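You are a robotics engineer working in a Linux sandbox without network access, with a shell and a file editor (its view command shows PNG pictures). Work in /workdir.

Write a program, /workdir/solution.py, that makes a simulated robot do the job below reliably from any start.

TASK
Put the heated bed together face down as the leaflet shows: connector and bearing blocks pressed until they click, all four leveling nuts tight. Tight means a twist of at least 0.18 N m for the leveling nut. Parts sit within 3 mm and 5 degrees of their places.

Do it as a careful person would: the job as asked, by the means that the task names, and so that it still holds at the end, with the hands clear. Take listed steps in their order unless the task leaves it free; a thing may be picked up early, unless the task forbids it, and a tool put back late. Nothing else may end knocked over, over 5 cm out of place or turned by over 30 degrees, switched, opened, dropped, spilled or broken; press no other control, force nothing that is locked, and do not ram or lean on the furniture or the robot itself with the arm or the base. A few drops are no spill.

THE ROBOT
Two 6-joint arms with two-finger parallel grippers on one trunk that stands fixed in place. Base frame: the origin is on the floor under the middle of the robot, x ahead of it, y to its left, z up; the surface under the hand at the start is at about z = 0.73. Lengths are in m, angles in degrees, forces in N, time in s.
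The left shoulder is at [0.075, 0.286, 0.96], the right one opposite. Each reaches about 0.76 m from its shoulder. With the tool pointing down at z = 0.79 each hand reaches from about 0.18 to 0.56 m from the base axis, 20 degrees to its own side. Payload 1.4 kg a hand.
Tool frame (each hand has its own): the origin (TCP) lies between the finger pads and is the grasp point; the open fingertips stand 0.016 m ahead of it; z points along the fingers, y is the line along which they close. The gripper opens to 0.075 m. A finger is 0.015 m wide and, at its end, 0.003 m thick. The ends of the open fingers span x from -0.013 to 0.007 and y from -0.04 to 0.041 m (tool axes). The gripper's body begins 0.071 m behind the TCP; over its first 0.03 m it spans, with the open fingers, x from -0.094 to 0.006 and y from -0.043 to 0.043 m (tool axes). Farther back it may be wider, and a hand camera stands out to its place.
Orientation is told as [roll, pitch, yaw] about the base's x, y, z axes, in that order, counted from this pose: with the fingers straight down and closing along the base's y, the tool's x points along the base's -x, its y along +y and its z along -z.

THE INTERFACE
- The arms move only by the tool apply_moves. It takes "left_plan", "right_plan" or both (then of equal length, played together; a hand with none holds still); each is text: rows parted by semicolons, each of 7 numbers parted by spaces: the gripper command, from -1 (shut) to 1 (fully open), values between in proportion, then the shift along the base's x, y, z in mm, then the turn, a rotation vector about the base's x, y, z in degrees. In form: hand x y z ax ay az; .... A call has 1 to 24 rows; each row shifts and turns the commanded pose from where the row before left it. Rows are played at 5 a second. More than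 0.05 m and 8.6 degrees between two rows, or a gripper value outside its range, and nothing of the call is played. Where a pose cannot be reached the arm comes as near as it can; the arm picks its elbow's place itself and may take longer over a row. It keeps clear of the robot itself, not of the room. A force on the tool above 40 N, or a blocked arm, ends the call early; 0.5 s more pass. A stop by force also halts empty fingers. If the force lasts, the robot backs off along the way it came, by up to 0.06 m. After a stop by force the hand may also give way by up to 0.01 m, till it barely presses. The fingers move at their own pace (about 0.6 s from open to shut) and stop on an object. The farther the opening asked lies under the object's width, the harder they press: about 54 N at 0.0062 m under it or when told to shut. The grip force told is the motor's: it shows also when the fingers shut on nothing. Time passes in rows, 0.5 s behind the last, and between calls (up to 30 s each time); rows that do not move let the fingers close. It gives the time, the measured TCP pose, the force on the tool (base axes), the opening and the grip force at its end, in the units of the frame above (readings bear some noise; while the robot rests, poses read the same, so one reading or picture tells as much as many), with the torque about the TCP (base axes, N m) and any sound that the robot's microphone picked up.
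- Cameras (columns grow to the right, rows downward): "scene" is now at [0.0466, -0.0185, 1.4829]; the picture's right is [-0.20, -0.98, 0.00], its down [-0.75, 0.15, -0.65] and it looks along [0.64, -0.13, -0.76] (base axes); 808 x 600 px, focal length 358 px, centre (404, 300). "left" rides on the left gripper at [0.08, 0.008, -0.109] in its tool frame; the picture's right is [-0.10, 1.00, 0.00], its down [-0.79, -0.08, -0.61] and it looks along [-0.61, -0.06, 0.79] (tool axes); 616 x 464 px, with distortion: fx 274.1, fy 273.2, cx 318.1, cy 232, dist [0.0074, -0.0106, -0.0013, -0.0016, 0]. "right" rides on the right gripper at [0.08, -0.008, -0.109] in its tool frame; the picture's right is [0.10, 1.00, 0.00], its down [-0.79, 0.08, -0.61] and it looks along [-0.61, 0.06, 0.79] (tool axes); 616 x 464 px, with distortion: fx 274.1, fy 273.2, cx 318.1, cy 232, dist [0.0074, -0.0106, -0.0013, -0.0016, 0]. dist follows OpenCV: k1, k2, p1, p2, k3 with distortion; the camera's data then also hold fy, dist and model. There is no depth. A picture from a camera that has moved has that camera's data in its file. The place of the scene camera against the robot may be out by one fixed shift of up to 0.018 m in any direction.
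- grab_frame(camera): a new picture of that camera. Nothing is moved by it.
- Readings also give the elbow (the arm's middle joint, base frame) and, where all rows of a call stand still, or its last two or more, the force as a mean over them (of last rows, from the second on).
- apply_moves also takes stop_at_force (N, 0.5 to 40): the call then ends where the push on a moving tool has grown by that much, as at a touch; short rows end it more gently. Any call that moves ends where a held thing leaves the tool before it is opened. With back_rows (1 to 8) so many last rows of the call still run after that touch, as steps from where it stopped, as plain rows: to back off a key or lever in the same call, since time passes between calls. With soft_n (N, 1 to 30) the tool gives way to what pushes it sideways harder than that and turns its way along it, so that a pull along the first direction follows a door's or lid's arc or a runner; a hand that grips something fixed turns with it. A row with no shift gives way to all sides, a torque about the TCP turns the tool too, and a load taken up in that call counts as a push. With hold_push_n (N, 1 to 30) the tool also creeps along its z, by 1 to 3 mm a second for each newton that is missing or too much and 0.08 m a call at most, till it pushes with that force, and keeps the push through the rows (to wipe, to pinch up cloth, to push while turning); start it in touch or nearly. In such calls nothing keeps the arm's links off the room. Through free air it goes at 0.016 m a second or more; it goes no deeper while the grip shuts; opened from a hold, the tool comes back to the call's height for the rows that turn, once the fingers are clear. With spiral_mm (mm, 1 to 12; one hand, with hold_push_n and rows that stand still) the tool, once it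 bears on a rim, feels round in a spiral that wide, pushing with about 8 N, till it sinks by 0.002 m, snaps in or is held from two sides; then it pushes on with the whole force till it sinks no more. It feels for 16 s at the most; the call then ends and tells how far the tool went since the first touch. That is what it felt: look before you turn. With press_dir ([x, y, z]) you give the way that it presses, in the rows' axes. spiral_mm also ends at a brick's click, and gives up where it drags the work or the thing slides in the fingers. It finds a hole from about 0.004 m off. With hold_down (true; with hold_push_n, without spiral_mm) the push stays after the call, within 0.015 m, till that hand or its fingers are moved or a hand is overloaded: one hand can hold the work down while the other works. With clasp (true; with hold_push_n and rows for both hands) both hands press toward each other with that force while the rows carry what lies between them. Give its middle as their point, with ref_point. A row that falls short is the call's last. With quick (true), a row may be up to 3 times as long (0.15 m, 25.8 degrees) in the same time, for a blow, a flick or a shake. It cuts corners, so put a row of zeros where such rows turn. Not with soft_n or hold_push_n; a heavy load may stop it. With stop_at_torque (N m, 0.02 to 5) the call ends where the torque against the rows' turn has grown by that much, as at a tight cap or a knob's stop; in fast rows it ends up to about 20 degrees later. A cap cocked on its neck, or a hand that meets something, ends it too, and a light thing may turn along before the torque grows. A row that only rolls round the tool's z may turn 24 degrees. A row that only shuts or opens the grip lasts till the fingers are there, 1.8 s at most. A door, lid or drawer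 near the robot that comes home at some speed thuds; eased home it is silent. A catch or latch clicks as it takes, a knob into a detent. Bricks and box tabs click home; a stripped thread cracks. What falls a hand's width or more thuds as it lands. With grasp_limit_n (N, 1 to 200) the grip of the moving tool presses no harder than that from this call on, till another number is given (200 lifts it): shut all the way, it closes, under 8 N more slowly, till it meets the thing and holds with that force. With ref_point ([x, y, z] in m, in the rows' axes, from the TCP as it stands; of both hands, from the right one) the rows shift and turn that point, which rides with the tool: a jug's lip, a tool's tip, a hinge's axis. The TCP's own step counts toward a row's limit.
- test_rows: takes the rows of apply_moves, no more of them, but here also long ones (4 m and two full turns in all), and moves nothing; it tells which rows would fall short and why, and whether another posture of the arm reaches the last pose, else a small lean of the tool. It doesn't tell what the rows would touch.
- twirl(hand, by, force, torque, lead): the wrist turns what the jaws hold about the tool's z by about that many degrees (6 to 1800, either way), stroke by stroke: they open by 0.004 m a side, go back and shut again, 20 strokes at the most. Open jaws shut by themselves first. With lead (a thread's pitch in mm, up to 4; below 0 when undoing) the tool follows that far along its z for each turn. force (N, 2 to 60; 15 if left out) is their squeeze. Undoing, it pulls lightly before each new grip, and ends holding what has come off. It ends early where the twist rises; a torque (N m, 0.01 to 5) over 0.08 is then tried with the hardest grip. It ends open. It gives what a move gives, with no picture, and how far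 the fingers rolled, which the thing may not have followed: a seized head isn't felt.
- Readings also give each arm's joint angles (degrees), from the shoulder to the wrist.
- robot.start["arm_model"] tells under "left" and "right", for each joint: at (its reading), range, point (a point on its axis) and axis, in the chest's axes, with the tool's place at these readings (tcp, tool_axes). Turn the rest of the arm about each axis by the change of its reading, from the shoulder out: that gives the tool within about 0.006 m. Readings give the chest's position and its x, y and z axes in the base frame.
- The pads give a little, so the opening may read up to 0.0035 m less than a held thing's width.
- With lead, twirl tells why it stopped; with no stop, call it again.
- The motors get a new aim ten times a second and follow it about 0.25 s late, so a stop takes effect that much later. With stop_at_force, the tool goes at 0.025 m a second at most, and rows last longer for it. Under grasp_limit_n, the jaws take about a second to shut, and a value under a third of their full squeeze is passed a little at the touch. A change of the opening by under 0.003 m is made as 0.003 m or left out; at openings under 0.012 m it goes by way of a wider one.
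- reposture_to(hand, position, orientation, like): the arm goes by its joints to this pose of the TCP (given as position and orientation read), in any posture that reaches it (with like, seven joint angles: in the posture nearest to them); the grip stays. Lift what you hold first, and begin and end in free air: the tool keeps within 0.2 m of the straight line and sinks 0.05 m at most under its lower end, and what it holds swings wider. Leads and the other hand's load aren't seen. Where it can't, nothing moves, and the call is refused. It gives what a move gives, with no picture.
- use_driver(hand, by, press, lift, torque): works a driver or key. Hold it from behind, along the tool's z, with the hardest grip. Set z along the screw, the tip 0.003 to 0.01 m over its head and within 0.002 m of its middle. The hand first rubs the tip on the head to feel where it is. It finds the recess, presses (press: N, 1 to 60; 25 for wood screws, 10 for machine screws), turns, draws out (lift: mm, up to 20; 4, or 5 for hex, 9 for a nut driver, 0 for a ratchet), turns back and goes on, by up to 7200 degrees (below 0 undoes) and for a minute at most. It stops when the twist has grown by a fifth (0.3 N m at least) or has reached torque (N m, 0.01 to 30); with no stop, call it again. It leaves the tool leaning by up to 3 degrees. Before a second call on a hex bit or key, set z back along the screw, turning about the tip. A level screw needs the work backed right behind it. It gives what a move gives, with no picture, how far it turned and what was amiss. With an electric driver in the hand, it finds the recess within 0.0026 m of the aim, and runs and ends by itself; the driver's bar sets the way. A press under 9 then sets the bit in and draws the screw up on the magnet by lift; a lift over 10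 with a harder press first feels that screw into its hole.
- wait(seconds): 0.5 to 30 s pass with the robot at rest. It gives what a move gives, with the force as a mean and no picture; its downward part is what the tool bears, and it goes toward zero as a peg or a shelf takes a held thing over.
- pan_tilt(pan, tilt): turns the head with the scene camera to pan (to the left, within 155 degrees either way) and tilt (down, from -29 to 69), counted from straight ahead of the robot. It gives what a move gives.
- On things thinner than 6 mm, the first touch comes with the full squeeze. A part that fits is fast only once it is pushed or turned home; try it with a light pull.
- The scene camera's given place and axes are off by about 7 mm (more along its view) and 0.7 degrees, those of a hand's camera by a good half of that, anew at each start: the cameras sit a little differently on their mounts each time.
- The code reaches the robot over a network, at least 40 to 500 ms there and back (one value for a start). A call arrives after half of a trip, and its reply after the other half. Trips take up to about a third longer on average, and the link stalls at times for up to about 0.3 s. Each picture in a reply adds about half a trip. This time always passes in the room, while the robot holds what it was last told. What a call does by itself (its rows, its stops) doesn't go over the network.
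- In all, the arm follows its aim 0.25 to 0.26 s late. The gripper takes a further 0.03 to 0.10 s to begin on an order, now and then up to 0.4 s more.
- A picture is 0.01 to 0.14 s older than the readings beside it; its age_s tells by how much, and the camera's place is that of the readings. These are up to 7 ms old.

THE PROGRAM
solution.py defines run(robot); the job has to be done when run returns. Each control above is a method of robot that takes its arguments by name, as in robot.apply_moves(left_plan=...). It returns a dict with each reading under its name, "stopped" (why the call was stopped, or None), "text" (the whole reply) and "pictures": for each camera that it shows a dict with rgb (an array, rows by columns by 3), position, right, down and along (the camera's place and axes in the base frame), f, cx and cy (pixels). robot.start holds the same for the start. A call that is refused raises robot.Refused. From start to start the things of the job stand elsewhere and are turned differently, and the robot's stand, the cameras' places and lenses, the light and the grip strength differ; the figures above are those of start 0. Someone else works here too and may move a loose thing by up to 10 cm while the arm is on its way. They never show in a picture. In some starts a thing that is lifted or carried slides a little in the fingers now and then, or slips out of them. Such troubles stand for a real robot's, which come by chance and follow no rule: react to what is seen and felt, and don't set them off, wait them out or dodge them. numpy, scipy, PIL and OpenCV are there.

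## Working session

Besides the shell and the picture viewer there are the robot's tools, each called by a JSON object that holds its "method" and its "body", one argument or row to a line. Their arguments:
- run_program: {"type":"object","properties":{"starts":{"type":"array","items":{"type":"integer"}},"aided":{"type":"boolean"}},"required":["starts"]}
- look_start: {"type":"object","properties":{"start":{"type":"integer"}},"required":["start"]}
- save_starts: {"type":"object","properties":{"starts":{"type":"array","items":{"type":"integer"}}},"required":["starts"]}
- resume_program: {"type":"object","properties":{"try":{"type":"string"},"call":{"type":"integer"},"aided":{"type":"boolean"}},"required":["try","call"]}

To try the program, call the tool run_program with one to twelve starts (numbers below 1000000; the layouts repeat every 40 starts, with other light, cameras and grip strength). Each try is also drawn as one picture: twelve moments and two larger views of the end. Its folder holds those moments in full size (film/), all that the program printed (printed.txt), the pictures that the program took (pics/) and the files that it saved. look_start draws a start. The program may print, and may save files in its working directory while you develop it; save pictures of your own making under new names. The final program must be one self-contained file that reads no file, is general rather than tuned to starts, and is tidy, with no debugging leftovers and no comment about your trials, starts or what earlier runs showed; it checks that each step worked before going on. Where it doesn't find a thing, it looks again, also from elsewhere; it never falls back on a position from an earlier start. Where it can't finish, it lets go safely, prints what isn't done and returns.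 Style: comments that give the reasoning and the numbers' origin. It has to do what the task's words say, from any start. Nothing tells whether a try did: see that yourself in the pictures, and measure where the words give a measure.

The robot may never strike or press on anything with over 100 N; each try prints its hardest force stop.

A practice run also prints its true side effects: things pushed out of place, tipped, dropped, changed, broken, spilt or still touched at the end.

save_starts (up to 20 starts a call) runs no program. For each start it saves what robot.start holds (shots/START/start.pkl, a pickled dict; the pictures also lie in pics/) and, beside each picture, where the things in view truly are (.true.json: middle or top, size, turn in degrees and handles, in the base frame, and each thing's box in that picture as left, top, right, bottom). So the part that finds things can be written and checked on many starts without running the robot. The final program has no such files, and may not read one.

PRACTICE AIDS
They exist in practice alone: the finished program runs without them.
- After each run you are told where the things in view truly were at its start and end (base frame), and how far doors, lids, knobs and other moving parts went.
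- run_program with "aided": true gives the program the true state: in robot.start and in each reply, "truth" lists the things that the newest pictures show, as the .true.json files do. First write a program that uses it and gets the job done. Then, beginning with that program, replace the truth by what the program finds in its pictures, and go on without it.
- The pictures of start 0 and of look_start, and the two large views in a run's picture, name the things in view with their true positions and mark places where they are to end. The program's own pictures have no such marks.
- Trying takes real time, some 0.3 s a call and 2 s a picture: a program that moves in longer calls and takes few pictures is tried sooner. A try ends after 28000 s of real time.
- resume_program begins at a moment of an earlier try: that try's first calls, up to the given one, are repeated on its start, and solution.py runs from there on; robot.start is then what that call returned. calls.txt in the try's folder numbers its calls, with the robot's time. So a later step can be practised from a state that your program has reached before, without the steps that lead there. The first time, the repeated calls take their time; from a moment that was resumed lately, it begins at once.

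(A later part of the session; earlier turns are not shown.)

```bash
cd /workdir && cp -r src src_v8
cat src/17_camera.py src/60_cell.py
```

```text
# ---------------------------------------------------------------------------
# Pictures.
# ---------------------------------------------------------------------------

def sample(image, pixels, smooth=cv2.INTER_LINEAR):
    """The image's values at an array of pixels of any shape."""
    flat = np.asarray(pixels, np.float32).reshape(-1, 2)
    padded = np.resize(flat, (len(flat) // 1024 + 1, 1024, 2)) if len(flat) > 1024 else flat[None]
    if not len(flat):
        return np.zeros(np.shape(pixels)[:-1] + image.shape[2:], image.dtype)
    values = cv2.remap(image, padded, None, smooth, borderMode=cv2.BORDER_REPLICATE)
    return values.reshape((-1,) + image.shape[2:])[:len(flat)].reshape(np.shape(pixels)[:-1] + image.shape[2:])


def blurred(image, sigma):
    return cv2.GaussianBlur(image, (0, 0), sigma)


def ramp(value, zero, one):
    return np.clip((value - zero) / (one - zero), 0, 1)


class View:
    """A picture, its lens, and the camera's pose (x right, y down, z along the view)."""

    def __init__(self, picture):
        self.picture = np.asarray(picture["rgb"], np.uint8)
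        self.focal = np.array([picture["f"], picture.get("fy", picture["f"])])
        self.centre = np.array([picture["cx"], picture["cy"]]) - 0.5  # pixel 0 is centred on 0.5 there
        self.distortion = picture.get("dist", (0, 0, 0, 0, 0))
        u, _, v = np.linalg.svd(np.array([picture["right"], picture["down"], picture["along"]]).T)
        self.pose = pose(u @ v, picture["position"])
        self.free = np.zeros(self.picture.shape[:2], np.uint8)  # 1 where neither border nor finger is
        self.free[3:-3, 3:-3] = 1
        self.hand = None  # of a hand camera: the tool's pose in its axes

    @property
    @functools.lru_cache(3)  # keeping these for every picture would take a great deal of memory
    def rgb(self):
        return self.picture.astype(np.float32)

    @property
    def eye(self):
        return self.pose[:3, 3]

    @property
    def tool(self):
        return self.pose @ self.hand

    def lens(self, local):
        """Pixels of points given in the camera's axes. Points far off to the side stay outside the picture."""
        depth = np.maximum(local[..., 2], 1e-4)
        x, y = np.clip(local[..., 0] / depth, -1.7, 1.7), np.clip(local[..., 1] / depth, -1.7, 1.7)
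        k1, k2, p1, p2, k3 = self.distortion
        rr = x * x + y * y
        k = 1 + rr * (k1 + rr * (k2 + rr * k3))
        return np.stack([x * k + 2 * p1 * x * y + p2 * (rr + 2 * x * x),
                         y * k + 2 * p2 * x * y + p1 * (rr + 2 * y * y)], -1) * self.focal + self.centre

    def project(self, points):
        return self.lens((np.asarray(points) - self.eye) @ self.pose[:3, :3])

    def shows(self, pixels):
        return sample(self.free, pixels, cv2.INTER_NEAREST) > 0

    def pixel_size(self, point):
        return norm(point - self.eye) / self.focal[0]

    def cover(self, points, margin):
        """Marks the outline of a convex solid, with a margin in pixels, as hiding what is behind it."""
        hull = cv2.convexHull(self.project(points).round().astype(np.int32))
        cv2.fillConvexPoly(self.free, hull, 0)
        cv2.polylines(self.free, [hull], True, 0, 2 * margin + 1)

    def greenness(self):
        """About 0.2 on the board, 0 or less on all that is not green. A colour cast trades red against blue,
        so it is their sum that counts."""
        r, g, b = cv2.split(np.log(blurred(self.rgb, 0.8) + 10))
        return np.minimum((2 * g - r - b) / 3, np.minimum(g - r, g - b + 0.1))

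    @property
    @functools.lru_cache(3)
    def colours(self):
        """log(red / green), log(blue / green) and log(brightness), each less the board's own, which takes
        out the colour cast and the exposure. Grey comes to lie at 0.45, 0.22."""
        r, g, b = cv2.split(np.log(blurred(self.rgb, 0.7) + 5))
        channels, board = (r - g, b - g, np.maximum(np.maximum(r, g), b)), self.greenness() > 0.12
        if board.sum() < 500:
            return channels[0] + 0.45, channels[1] + 0.22, channels[2] - math.log(120)
        # The cutting mat is darker and less red than the board, hence a little above the median.
        return [c - np.float32(np.percentile(c[board][::7], share)) for c, share in zip(channels, (60, 55, 60))]

    def tint(self, kind, shade=0.0):
        """For each pixel, 0 to 1: how far it has this kind's colour. shade: what white counts that is in the shade."""
        red, blue, light = self.colours
        if kind is RELIEF:
            return ramp(blue - 0.3 * red, 0.3, 0.6)
        if kind is SHORT_SPACER:
            return ramp(red, 0.85, 1.3) * ramp(blue + 0.15 * red, -0.2, 0.1)
        if kind is TALL_SPACER:
            return ramp(red, 0.45, 0.75) * ramp(blue + 0.15 * red, -0.08, -0.35)
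        if kind is BLOCK:
            return ramp(blue - 0.15 * red, -0.1, -0.22) * ramp(red, 0.35, 0.15)
        grey = ramp(red, 0.15, 0.32) * ramp(red, 1.0, 0.75) * ramp(blue, 0.6, 0.42)
        if kind is NUT:
            return grey * ramp(light, 0.25, -0.25)
        if kind is CARRIAGE:
            return grey * ramp(light, -0.6, -0.3)
        return grey * ramp(blue, -0.05, 0.08) * np.maximum(ramp(light, 0.0, 0.4), shade * ramp(light, -1.2, -0.8))


# ---------------------------------------------------------------------------
# The work place: what is where, and looking.
# ---------------------------------------------------------------------------

class Cell:
    def __init__(self, robot):
        self.robot = robot
        self.sounds = []     # all snaps and pops so far
        self.arms = {side: Arm(robot, side, self.sounds) for side in SIDES}
        self.gauge = self.board = self.working = None
        self.calibrated = False
        self.hold = None     # the part in a hand
        self.loose = []      # the parts that lie about
        self.doubtful = []   # those of them that have to be looked at anew
        self.mounted = []    # the parts that are in place, with their poses on the plate
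        self.begun = set()   # the numbers of the steps for which a part has been brought to the plate
        self.fixtures = []   # (shape, pose) of what else is in the way
        self.mishaps = []    # (arm, its tool's pose) at which something has gone wrong

    @property
    def plate(self):
        return self.gauge.plate

    def assembly(self, but=None):
        return [(PLATE, self.plate)] + [(p.kind.shape, self.plate @ p.pose) for p in self.mounted if p is not but]

    def furniture(self):
        return [(BOARD, self.board), (LEAFLET, self.board)] + self.fixtures

    def things(self, but=None):
        """(shape, pose) of all that is on the table."""
        loose = [(part.kind.shape, part.pose) for part in self.loose if part is not but]
        return self.furniture() + self.assembly() + loose

    def nearer_arm(self, point):
        return self.arms["left" if point[1] > 0 else "right"]

    def use(self, arm):
        park(self.arms[SIDES[1 - SIDES.index(arm.side)]])
        self.working = arm
        return arm

    def grab(self, camera):
        reply = self.robot.grab_frame(camera=camera)
        self.sounds += heard(reply)
        return View(reply["pictures"][camera])

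    def scene(self):
        for arm in self.arms.values():
            park(arm)
        return self.grab("scene")

    def snap(self, arm):
        """A hand camera's picture, posed by the arm's model, with the hand's own outline marked."""
        view = self.grab(arm.side)
        view.arm, view.state, view.opening = arm, arm.state(), arm.opening
        self.mark_hand(view)
        return view

    def mark_hand(self, view):
        view.pose = view.arm.camera(view.state)
        view.hand = inverse(view.pose) @ view.arm.tool(view.state)
        view.free[3:-3, 3:-3] = 1
        for side in (1, -1):
            view.cover(apply(view.tool, finger(view.opening, side) * MM), 3 if view.arm.calibrated else 14)
        view.cover(apply(view.tool, np.array(list(itertools.product((-94, 8), (-45, 45), (-58, -75)))) * MM), 6)

    def spot_plate(self):
        """The plate's rough pose from the scene camera, which looks other ways if the plate does not show."""
        for pan, tilt in ((0, 60), (15, 50), (-15, 68)):
            self.robot.pan_tilt(pan=pan, tilt=tilt)
            view = self.scene()
            T, contrast = search_plate(view)
            if contrast > 0.35:
                if self.board is None:
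                    self.note_board([view])
                return T @ pose(rot_z(socket_side(view, T).argmax() * np.pi / 2))
        raise Trouble("the bed plate is not to be seen")

    def note_board(self, views):
        self.board = find_board(views)
        for arm in self.arms.values():
            arm.obstacles = [(ARM_STAND, np.eye(4)), (LEAFLET, inverse(self.board))]

    def settle_socket(self, views):
        scores = sum(socket_side(view, self.plate) for view in views)
        self.gauge.plate = self.plate @ pose(rot_z(scores.argmax() * np.pi / 2))

    def gauge_poses(self, arm):
        """Joints from which the plate is in view, drawn so that they differ as much as working poses do."""
        random, centre, out = np.random.default_rng(1), self.plate[:3, 3], []
        camera = View(self.robot.start["pictures"][arm.side])
        for _ in range(3000):
            turn, tilt, lean = rad(random.uniform((-80, -25, -25), (80, 35, 25)))
            place = np.r_[centre[:2] + random.uniform((-0.36, -0.33), (0.0, 0.33)), random.uniform(0.85, 0.95)]
            T = pose(tool_axes(bearing(arm, place) + turn, tilt, lean), place)
            camera.pose = T @ arm.mount
            pixel = camera.project(centre)
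            if 130 < pixel[0] < 490 and 60 < pixel[1] < 215 and norm(camera.eye - centre) < 0.4:
                q, points = arm.solve(T, rad(3)), hand_points(T)
                if q is not None and points[:, 2].min() > SAFE_Z + 0.02 and not crowded(arm, points, 45 * MM):
                    out.append(q)
        return out

    def calibrate(self):
        """Shows each camera the plate from nine poses, each as unlike the earlier ones as can be."""
        self.gauge, views = Gauge(self.arms, self.spot_plate()), []
        for arm in self.arms.values():
            poses, visited, good = np.array(self.gauge_poses(self.use(arm))), [], 0
            while good < 9:
                if len(visited) > 16 or not len(poses):
                    raise Trouble(f"the {arm.side} camera does not see the plate well enough")
                weights = (2, 1, 1, 1.5, 1.5, 0.7)  # for how far each joint ranges
                apart = [np.linalg.norm((poses - q) * weights, axis=1) for q in visited]
                worth = np.min(apart, axis=0) if visited else -np.linalg.norm(poses - poses.mean(0), axis=1) * 5
                visited.append(poses[(worth - 0.15 * np.abs(poses - arm.q).max(1)).argmax()])
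                travel(arm, visited[-1])
                views.append(self.snap(arm))
                good += bool(self.gauge.update(arm, views[-1]))
            arm.calibrated = True
        # The first pictures were weighed about a poor guess, so all are gone through once more.
        self.gauge.forget()
        for view in views:
            self.mark_hand(view)
            self.gauge.update(view.arm, view)
        for view in views:
            self.mark_hand(view)
        self.settle_socket(views)
        with contextlib.suppress(Trouble):  # else the board stays where the scene camera has seen it
            self.note_board(views)
        self.calibrated = True

    def look(self, arm, held=(), **options):
        """A picture from where the arm is; the plate, if in view, sets it and the arm's model right.
        held: (shape, pose) of what is in the hand."""
        view = self.snap(arm)
        covers = [(PLATE, pose(p=-2 * MM * UP))] + [(part.kind.shape, part.pose) for part in self.mounted]
        covers += [(shape, inverse(self.plate) @ T) for shape, T in held]
        carriage = next((part.pose for part in self.mounted if part.kind is CARRIAGE), None)
        view.on_plate = self.gauge.update(arm, view, covers, carriage, **options)
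        return view

    def look_at(self, arm, point, earlier=(), distance=0.0):
        """A picture of the point from a side that the earlier pictures did not take: a close one, or from that
        distance one of all around it."""
        screens = [(shape, inverse(T)) for shape, T in self.assembly()
                   if shape.distance(apply(inverse(T), [point]))[0] > 4 * MM]

        def cost(option):
            q, eye = option[0], option[1][:3, 3]
            apart = min([angle_between(eye - point, view.eye - point) for view in earlier] + [rad(50)])
            hidden = any(shape.hides(apply(T, [point]), apply(T, eye), 3 * MM)[0] for shape, T in screens)
            slant = abs(angle_between(eye - point, UP) - rad(20 if distance else 35))
            return norm(eye - point) + 0.1 * slant - 0.3 * apart + 0.03 * norm(q - arm.q) + 0.3 * hidden

        for aside in rad([22, 8] if distance else [8, 28]):
            options = viewpoints(arm, point, aside, distance)
            if options:
                travel(self.use(arm), min(options, key=cost)[0])
                return self.look(arm)
        raise Trouble(f"the {arm.side} camera cannot be brought near {point.round(2)}")

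    def check_plate(self):
        """Makes sure where the plate lies, even if it has been moved far."""
        for shift, turn in ((3, 3), (12, 8), (12, 3)):
            anew = (shift, turn) == (12, 3)
            if anew:
                T = self.spot_plate()
                quarters = round((heading(self.plate) - heading(T)) / (np.pi / 2))
                self.gauge.plate = T @ pose(rot_z(quarters * np.pi / 2))
            self.gauge.loosen(shift * MM, rad(turn))
            views, centre = [], self.plate[:3, 3]
            for _ in range(2):
                views.append(self.look_at(self.nearer_arm(centre), centre, views, 0.26))
            if all(view.on_plate for view in views):
                if anew and not self.mounted:
                    self.settle_socket(views)
                return
        raise Trouble("the bed plate is not to be made out")
```

```bash
cd /workdir && wc -l src/*.py && cat src/10_geometry.py src/15_parts.py src/17_camera.py
```

```text
   190 src/10_geometry.py
   121 src/15_parts.py
   111 src/17_camera.py
   312 src/20_arm.py
   250 src/30_plate.py
   274 src/40_finding.py
   115 src/50_moves.py
   181 src/60_cell.py
    74 src/65_survey.py
   202 src/70_grasps.py
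   229 src/75_handling.py
   238 src/80_fitting.py
   161 src/85_nuts.py
    92 src/88_near.py
   195 src/90_job.py
  2745 total
import collections
import contextlib
import functools
import itertools
import math
import re

import cv2
import numpy as np
from scipy.spatial import ConvexHull

MM = 1e-3
rad, deg = np.radians, np.degrees
UP = np.array([0.0, 0.0, 1.0])


class Trouble(Exception):
    """A step did not work out; the text says which and why."""


# ---------------------------------------------------------------------------
# Poses. A pose is a 4 x 4 matrix; a small motion is (shift, rotation vector).
# ---------------------------------------------------------------------------

def rot_x(a):
    c, s = math.cos(a), math.sin(a)
    return np.array([[1, 0, 0], [0, c, -s], [0, s, c]])


def rot_y(a):
    c, s = math.cos(a), math.sin(a)
    return np.array([[c, 0, s], [0, 1, 0], [-s, 0, c]])


def rot_z(a):
    c, s = math.cos(a), math.sin(a)
    return np.array([[c, -s, 0], [s, c, 0], [0, 0, 1]])


def rot(vector):
    return cv2.Rodrigues(np.array(vector, float))[0]


def rotvec(R):
    v = 0.5 * np.array([R[2, 1] - R[1, 2], R[0, 2] - R[2, 0], R[1, 0] - R[0, 1]])
    s, c = norm(v), 0.5 * (R[0, 0] + R[1, 1] + R[2, 2] - 1)
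    if s < 1e-4:
        return v if c > 0 else cv2.Rodrigues(np.array(R))[0].ravel()
    return v * (math.atan2(s, c) / s)


def norm(v):
    return math.sqrt(np.dot(v, v))


def unit(v):
    return v / (np.linalg.norm(v, axis=-1, keepdims=True) + 1e-12)


def pose(R=None, p=(0, 0, 0)):
    T = np.eye(4)
    if R is not None:
        T[:3, :3] = R
    T[:3, 3] = p
    return T


def inverse(T):
    return pose(T[:3, :3].T, -T[:3, :3].T @ T[:3, 3])


def apply(T, points):
    return np.asarray(points) @ T[:3, :3].T + T[:3, 3]


def apply_all(poses, points):
    return points @ poses[:, :3, :3].transpose(0, 2, 1) + poses[:, None, :3, 3]


def shifted(T, shift):
    T = np.array(T)
    T[..., :3, 3] += shift
    return T


def turned(T, R, centre):
    """T after the rotation R about that point."""
    return pose(R, centre - R @ centre) @ T


def moved(T, step):
    """T after a small motion about its own origin, given in the outer axes."""
    return pose(rot(step[3:]) @ T[:3, :3], T[:3, 3] + step[:3])


def difference(T, start):
    """The motion that takes start to T (the inverse of moved)."""
    return np.concatenate([T[:3, 3] - start[:3, 3], rotvec(T[:3, :3] @ start[:3, :3].T)])


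def heading(T):
    return math.atan2(T[1, 0], T[0, 0])


def angle_between(a, b):
    return math.acos(min(1.0, max(-1.0, np.dot(a, b) / (norm(a) * norm(b)))))


def turn_onto(a, b):
    """The shortest rotation that takes direction a to direction b."""
    return rot(unit(np.cross(a, b)) * angle_between(a, b))


# ---------------------------------------------------------------------------
# Shapes: unions of convex solids, with the edges that a picture shows of them.
# ---------------------------------------------------------------------------

class Shape:
    """All sizes in mm. boxes: (x0, x1, y0, y1, z0, z1); rods: upright cylinders (x, y, r, z0, z1);
    rings and lines: drawn on a face, as (centre, r, axis) and (start, end). step: between edge points."""

    def __init__(self, boxes=(), rods=(), rings=(), lines=(), step=1.5):
        self.rods, self.step = np.array(rods, float).reshape(-1, 5) * MM, step * MM
        circle = np.array([(math.cos(a), math.sin(a)) for a in np.arange(16) * np.pi / 8])
        solids = [list(itertools.product(b[:2], b[2:4], b[4:])) for b in boxes]
        solids += [[(x + r * c, y + r * s, z) for c, s in circle for z in ends] for x, y, r, *ends in rods]
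        self.solids = [np.array(s, float) * MM for s in solids]
        self.corners = np.vstack(self.solids)
        self.centre = 0.5 * (self.corners.min(0) + self.corners.max(0))
        self.radius = np.linalg.norm(self.corners - self.centre, axis=1).max()
        planes = [np.unique(ConvexHull(s).equations.round(7), axis=0) for s in self.solids]
        most = max(map(len, planes))
        self.planes = np.array([p[np.arange(most) % len(p)] for p in planes])
        samples = [self.box_edges(np.reshape(b, (3, 2)) * MM) for b in boxes]
        circles = [((x, y, z), r, 2) for x, y, r, *ends in rods for z in ends] + list(rings)
        samples += [self.circle(np.array(c) * MM, r * MM, axis) for c, r, axis in circles]
        for a, b in np.array(lines) * MM:
            samples += [np.r_[a + unit(b - a) * t, unit(b - a)] for t in self.spread(0, norm(b - a))]
        self.points, self.tangents = np.hsplit(np.vstack(samples), 2)

    def spread(self, a, b):
        n = max(1, int((b - a) / self.step + 0.3))
        return a + (b - a) * (np.arange(n) + 0.5) / n

    def box_edges(self, box):
        """Points and tangents on a box's edges, where the whole shape really has a crease."""
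        out = []
        for along in range(3):
            u, v = (along + 1) % 3, (along + 2) % 3
            for a, b in itertools.product(box[u], box[v]):
                t = self.spread(*box[along])
                rows = np.zeros((len(t), 6))
                rows[:, along], rows[:, u], rows[:, v], rows[:, 3 + along] = t, a, b, 1
                filled = sum(self.distance(rows[:, :3] + 0.2 * MM * (i * np.eye(3)[u] + j * np.eye(3)[v])) < 0
                             for i in (-1, 1) for j in (-1, 1))
                out.append(rows[filled % 2 == 1])
        return np.vstack(out)

    def circle(self, centre, r, axis):
        n = max(14, int(2 * np.pi * r / self.step))
        a = np.arange(n)[:, None] * 2 * np.pi / n
        u, v = np.eye(3)[(axis + 1) % 3], np.eye(3)[(axis + 2) % 3]
        return np.hstack([centre + r * (np.cos(a) * u + np.sin(a) * v), np.cos(a) * v - np.sin(a) * u])

    def edges(self, eye):
        """The fixed edges and the outlines of the rods as seen from eye."""
        points, tangents = [self.points], [self.tangents]
        for x, y, r, z0, z1 in self.rods:
            towards = math.atan2(eye[1] - y, eye[0] - x)
            half = math.acos(min(1.0, r / max(1e-6, math.hypot(eye[0] - x, eye[1] - y))))
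            z = self.spread(z0, z1)
            for a in (towards - half, towards + half):
                points.append(np.c_[np.full(len(z), x + r * math.cos(a)), np.full(len(z), y + r * math.sin(a)), z])
                tangents.append(np.tile(UP, (len(z), 1)))
        return np.vstack(points), np.vstack(tangents)

    def heights(self, points):
        return self.planes[..., :3] @ np.transpose(points) + self.planes[..., 3:]

    def distance(self, points):
        """How far points lie outside the shape (a little less off its corners); below 0 inside."""
        return self.heights(points).max(1).min(0)

    def hides(self, points, eye, grow):
        """Whether the shape, grown by that much, stands between the points and the eye."""
        a, b = self.heights(points) - grow, self.heights([eye]) - grow
        cut = a / np.where(np.abs(a - b) < 1e-12, 1e-12, a - b)
        enters = np.where(a > 0, np.where(b > 0, 2.0, cut), 0.0).max(1)
        leaves = np.where((a <= 0) & (b > 0), cut, 1.0).min(1)
        return (enters < leaves).any(0)


# ---------------------------------------------------------------------------
# The things of the job, in mm, measured by fitting edges in close-up pictures.
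# A part's origin is under its middle (the relief's: under its stud hole), as it
# stands in the assembly. The plate's origin is the middle of its upper face,
# with the socket towards +y. The board's +y points away from the robot.
# ---------------------------------------------------------------------------

# Heights are counted from the plate, which the cameras measure best; the table is "at about 0.73".
TABLE_Z, BOARD_Z, PLATE_Z = 0.730, 0.742, 0.7488
STUDS = [(-55, 55), (55, 55), (55, -55), (-55, -55)]
SOCKET = (5, 60)
BOARD = Shape([(-350, 350, -150, 150, -12, 0)], step=20)
BOARD_HALF = BOARD.corners[:, :2].max(0)
PLATE = Shape([(-75, 75, -75, 75, -6.8, 0), (-5.4, 15.4, 53.1, 66.9, 0, 7)],
              [(x, y, 2.7, 0, 31) for x, y in STUDS] + [(-32, 55, 2.5, 0, 7)], step=4)
# The leaflet leans back by 27 degrees from a foot 50 mm behind the board; here as four steps.
LEAFLET = Shape([(-260, 260, 185 + z / 2, 400, -12, z + 65) for z in (0, 65, 130, 195)], step=100)
# The two rails on which the carriage waits, in its axes.
RAILS = Shape([(x - 5, x + 5, -32, 32, -9, -0.5) for x in (-29, 29)], step=20)


class Kind:
    """A kind of part. rests: the ways it can lie, as turns from upright. period: the turn about its upright
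    after which it looks the same, 0 if it is round. spot: its radius as a spot of colour on the table.
    holds: where it can be pinched: the turn of the closing line from its y, its width there, and points in
    the middle between the pads, each with a cost for being a poorer one."""

    def __init__(self, name, count, shape, rests, period, spot, holds):
        self.name, self.count, self.shape, self.period, self.spot = name, count, shape, rad(period), spot * MM
        self.rests, self.holds = [rot(rad(r)) for r in rests], holds


def spacer_shape(height):
    return Shape(rods=[(0, 0, 7.8, 0, height)], rings=[((0, 0, z), 2.8, 2) for z in (0, height)])


UPRIGHT, OVER, ON_X, ON_Y = (0, 0, 0), (180, 0, 0), (0, 90, 0), (90, 0, 0)
RELIEF = Kind("strain relief", 1,
              Shape([(-9, 32, -8, 8, 0, 4.8), (13.6, 30.5, 8, 38, 0, 4), (13.6, 16, 8, 38, 0, 13),
                     (28.1, 30.5, 8, 38, 0, 13)],
                    rings=[((x, 0, z), 2.8, 2) for x in (0, 23) for z in (0, 4.8)], step=2),
              [UPRIGHT, (0, 100, 0), (153, 0, 0), OVER, ON_Y, (-90, 0, 0)], 360, 18,
              [(90, 16.9, {(22, 17, 8): 0, (22, 23, 8): 0.3, (22, 30, 7): 1}),
               (0, 16, {(-2, 0, 5): 0.5, (2, 0, 5): 0.5})])
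CONNECTOR = Kind("connector", 1,
                 Shape([(-9, 9, -6, 6, 7, 20), (-8, 8, -4.5, 4.5, 0, 7)],
                       rings=[((x, 0, 20), 1.8, 2) for x in (-4.2, 4.2)], step=1.3),
                 [UPRIGHT, OVER, ON_X, ON_Y], 180, 11,
                 [(0, 12, {(0, 0, 15): 0}), (90, 18, {(0, 0, 15): 0, (0, -2.5, 14): 0.4, (0, 2.5, 14): 0.4})])
SHORT_SPACER = Kind("short spacer", 1, spacer_shape(13), [UPRIGHT, ON_Y], 0, 9, [(0, 16, {(0, 0, 7.5): 0})])
TALL_SPACER = Kind("tall spacer", 3, spacer_shape(18), [UPRIGHT, ON_Y], 0, 10,
                   [(0, 16, {(0, 0, 9): 0, (0, 0, 12): 0.1})])
CARRIAGE = Kind("carriage", 1,
                Shape([(44, 66, -66, 66, 0, 4), (-66, -44, -66, 66, 0, 4), (-44, 44, -22, 22, 0, 4)],
                      [(x, y, 2, 4, 10) for x in (-22, 22) for y in (-10, 10)],
                      [((x, y, 4), 2.9, 2) for x, y in STUDS], step=4),
                [UPRIGHT], 180, 0,
                [(0, 44, {(0, 0, 3): 0}), (90, 22, {(x, y, 3): 1.5 for x in (-55, 55) for y in (-42, 42)})])
# A block is 26 x 32 x 25, but its rounded edges show a little further in.
SEAM = [(12.6 * x, 15.85 * y, 6.8) for x, y in ((1, 1), (-1, 1), (-1, -1), (1, -1))]
BLOCK = Kind("bearing block", 2,
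             Shape([(-12.6, 12.6, -15.85, 15.85, 0, 24.55)],
                   rings=[((0, y, 16.2), r, 1) for y in (-16.7, 16.7) for r in (3.8, 7.6)],
                   lines=list(zip(SEAM, SEAM[1:] + SEAM[:1])), step=2),
             [UPRIGHT, OVER, ON_X, ON_Y], 180, 17, [(0, 32, {(0, 0, 14): 0}), (90, 26, {(0, 0, 14): 0})])
NUT = Kind("leveling nut", 4,
           Shape(rods=[(0, 0, 19, 3, 12.4), (0, 0, 7, 0, 3)], rings=[((0, 0, 12.6), r, 2) for r in (2.5, 4.9)], step=2),
           [UPRIGHT, OVER, ON_Y], 0, 19, [(0, 38, {(0, 0, 7.7): 0, (0, 0, 9.5): 0.4})])
KINDS = (RELIEF, CONNECTOR, SHORT_SPACER, TALL_SPACER, CARRIAGE, BLOCK, NUT)
# How high over their seats these sit before they are pressed in or screwed down.
START_HEIGHTS = {CONNECTOR: 1.5 * MM, BLOCK: 1.5 * MM, NUT: 5 * MM}


class Part:
    def __init__(self, kind, T):
        self.kind, self.pose = kind, T
        self.raised, self.tight = 0.0, False  # once mounted: how high it still sits, and whether it is done with

    @property
    def centre(self):
        return apply(self.pose, self.kind.shape.centre)


def lowest(kind, T):
    return apply(T, kind.shape.corners)[:, 2].min()


def highest(kind, T):
    return apply(T, kind.shape.corners)[:, 2].max()


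def finger(opening, side):
    """The corners of one finger, in mm: 3 mm thick at its tip, 26 mm at its root on the camera's side."""
    return np.array([(x, side * (opening / MM / 2 + y), z) for x, z, thick in
                     ((6.5, 16, 3), (-7, 16, 3), (6.5, -58, 26), (-94, -58, 9)) for y in (0, thick)])


@functools.lru_cache(None)
def gripper_points(opening_mm):
    """Points on the skin of the hand, close together near the fingertips; and for each, how far it has to keep
    from things beside it and below it. That grows by 4 in 100 from the tips, for a lean of 2 degrees, and
    beyond the fingers also makes up for the gaps between the points."""
    points = []
    for side in (1, -1):
        corners = finger(opening_mm * MM, side)
        for z in (16, 13, 10, 6, 2, -3, -9, -16, -24, -34, -46, -58):
            share = (16 - z) / 74
            near = corners[0:2] + share * (corners[4:6] - corners[0:2])
            far = corners[2:4] + share * (corners[6:8] - corners[2:4])
            points += [a + t * (b - a) for a, b in zip(near, far) for t in np.linspace(0, 1, 3 + int(6 * share))]
    on_fingers = len(points)
    points += itertools.product(np.linspace(-94, 6, 5), np.linspace(-45, 45, 4), (-62, -101))  # body
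    points += itertools.product((-76, -12), (-32, 32), (-140, -200))                           # wrist
    camera = rot_y(rad(-38))  # a 30 mm cube behind the lens, which sits 8 mm to one side or the other
    points += [camera @ p + (80, 0, -109) for p in itertools.product((-16, 16), (-25, 0, 25), (1, -32))]
    points = np.array(points, float)
    lean = 0.04 * np.maximum(np.hypot(points[:, 0], points[:, 2] - 16) - 7, 0)
    beyond = np.arange(len(points)) >= on_fingers
    return points * MM, (lean + 8 * beyond) * MM, (1.2 + lean + 2 * beyond) * MM


# ---------------------------------------------------------------------------
# Pictures.
# ---------------------------------------------------------------------------

def sample(image, pixels, smooth=cv2.INTER_LINEAR):
    """The image's values at an array of pixels of any shape."""
    flat = np.asarray(pixels, np.float32).reshape(-1, 2)
    padded = np.resize(flat, (len(flat) // 1024 + 1, 1024, 2)) if len(flat) > 1024 else flat[None]
    if not len(flat):
        return np.zeros(np.shape(pixels)[:-1] + image.shape[2:], image.dtype)
    values = cv2.remap(image, padded, None, smooth, borderMode=cv2.BORDER_REPLICATE)
    return values.reshape((-1,) + image.shape[2:])[:len(flat)].reshape(np.shape(pixels)[:-1] + image.shape[2:])


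def blurred(image, sigma):
    return cv2.GaussianBlur(image, (0, 0), sigma)


def ramp(value, zero, one):
    return np.clip((value - zero) / (one - zero), 0, 1)


class View:
    """A picture, its lens, and the camera's pose (x right, y down, z along the view)."""

    def __init__(self, picture):
        self.picture = np.asarray(picture["rgb"], np.uint8)
        self.focal = np.array([picture["f"], picture.get("fy", picture["f"])])
        self.centre = np.array([picture["cx"], picture["cy"]]) - 0.5  # pixel 0 is centred on 0.5 there
        self.distortion = picture.get("dist", (0, 0, 0, 0, 0))
        u, _, v = np.linalg.svd(np.array([picture["right"], picture["down"], picture["along"]]).T)
        self.pose = pose(u @ v, picture["position"])
        self.free = np.zeros(self.picture.shape[:2], np.uint8)  # 1 where neither border nor finger is
        self.free[3:-3, 3:-3] = 1
        self.hand = None  # of a hand camera: the tool's pose in its axes

    @property
    @functools.lru_cache(3)  # keeping these for every picture would take a great deal of memory
    def rgb(self):
        return self.picture.astype(np.float32)

    @property
    def eye(self):
        return self.pose[:3, 3]

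    @property
    def tool(self):
        return self.pose @ self.hand

    def lens(self, local):
        """Pixels of points given in the camera's axes. Points far off to the side stay outside the picture."""
        depth = np.maximum(local[..., 2], 1e-4)
        x, y = np.clip(local[..., 0] / depth, -1.7, 1.7), np.clip(local[..., 1] / depth, -1.7, 1.7)
        k1, k2, p1, p2, k3 = self.distortion
        rr = x * x + y * y
        k = 1 + rr * (k1 + rr * (k2 + rr * k3))
        return np.stack([x * k + 2 * p1 * x * y + p2 * (rr + 2 * x * x),
                         y * k + 2 * p2 * x * y + p1 * (rr + 2 * y * y)], -1) * self.focal + self.centre

    def project(self, points):
        return self.lens((np.asarray(points) - self.eye) @ self.pose[:3, :3])

    def shows(self, pixels):
        return sample(self.free, pixels, cv2.INTER_NEAREST) > 0

    def pixel_size(self, point):
        return norm(point - self.eye) / self.focal[0]

    def cover(self, points, margin):
        """Marks the outline of a convex solid, with a margin in pixels, as hiding what is behind it."""
        hull = cv2.convexHull(self.project(points).round().astype(np.int32))
        cv2.fillConvexPoly(self.free, hull, 0)
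        cv2.polylines(self.free, [hull], True, 0, 2 * margin + 1)

    def greenness(self):
        """About 0.2 on the board, 0 or less on all that is not green. A colour cast trades red against blue,
        so it is their sum that counts."""
        r, g, b = cv2.split(np.log(blurred(self.rgb, 0.8) + 10))
        return np.minimum((2 * g - r - b) / 3, np.minimum(g - r, g - b + 0.1))

    @property
    @functools.lru_cache(3)
    def colours(self):
        """log(red / green), log(blue / green) and log(brightness), each less the board's own, which takes
        out the colour cast and the exposure. Grey comes to lie at 0.45, 0.22."""
        r, g, b = cv2.split(np.log(blurred(self.rgb, 0.7) + 5))
        channels, board = (r - g, b - g, np.maximum(np.maximum(r, g), b)), self.greenness() > 0.12
        if board.sum() < 500:
            return channels[0] + 0.45, channels[1] + 0.22, channels[2] - math.log(120)
        # The cutting mat is darker and less red than the board, hence a little above the median.
        return [c - np.float32(np.percentile(c[board][::7], share)) for c, share in zip(channels, (60, 55, 60))]

    def tint(self, kind, shade=0.0):
        """For each pixel, 0 to 1: how far it has this kind's colour. shade: what white counts that is in the shade."""
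        red, blue, light = self.colours
        if kind is RELIEF:
            return ramp(blue - 0.3 * red, 0.3, 0.6)
        if kind is SHORT_SPACER:
            return ramp(red, 0.85, 1.3) * ramp(blue + 0.15 * red, -0.2, 0.1)
        if kind is TALL_SPACER:
            return ramp(red, 0.45, 0.75) * ramp(blue + 0.15 * red, -0.08, -0.35)
        if kind is BLOCK:
            return ramp(blue - 0.15 * red, -0.1, -0.22) * ramp(red, 0.35, 0.15)
        grey = ramp(red, 0.15, 0.32) * ramp(red, 1.0, 0.75) * ramp(blue, 0.6, 0.42)
        if kind is NUT:
            return grey * ramp(light, 0.25, -0.25)
        if kind is CARRIAGE:
            return grey * ramp(light, -0.6, -0.3)
        return grey * ramp(blue, -0.05, 0.08) * np.maximum(ramp(light, 0.0, 0.4), shade * ramp(light, -1.2, -0.8))
```

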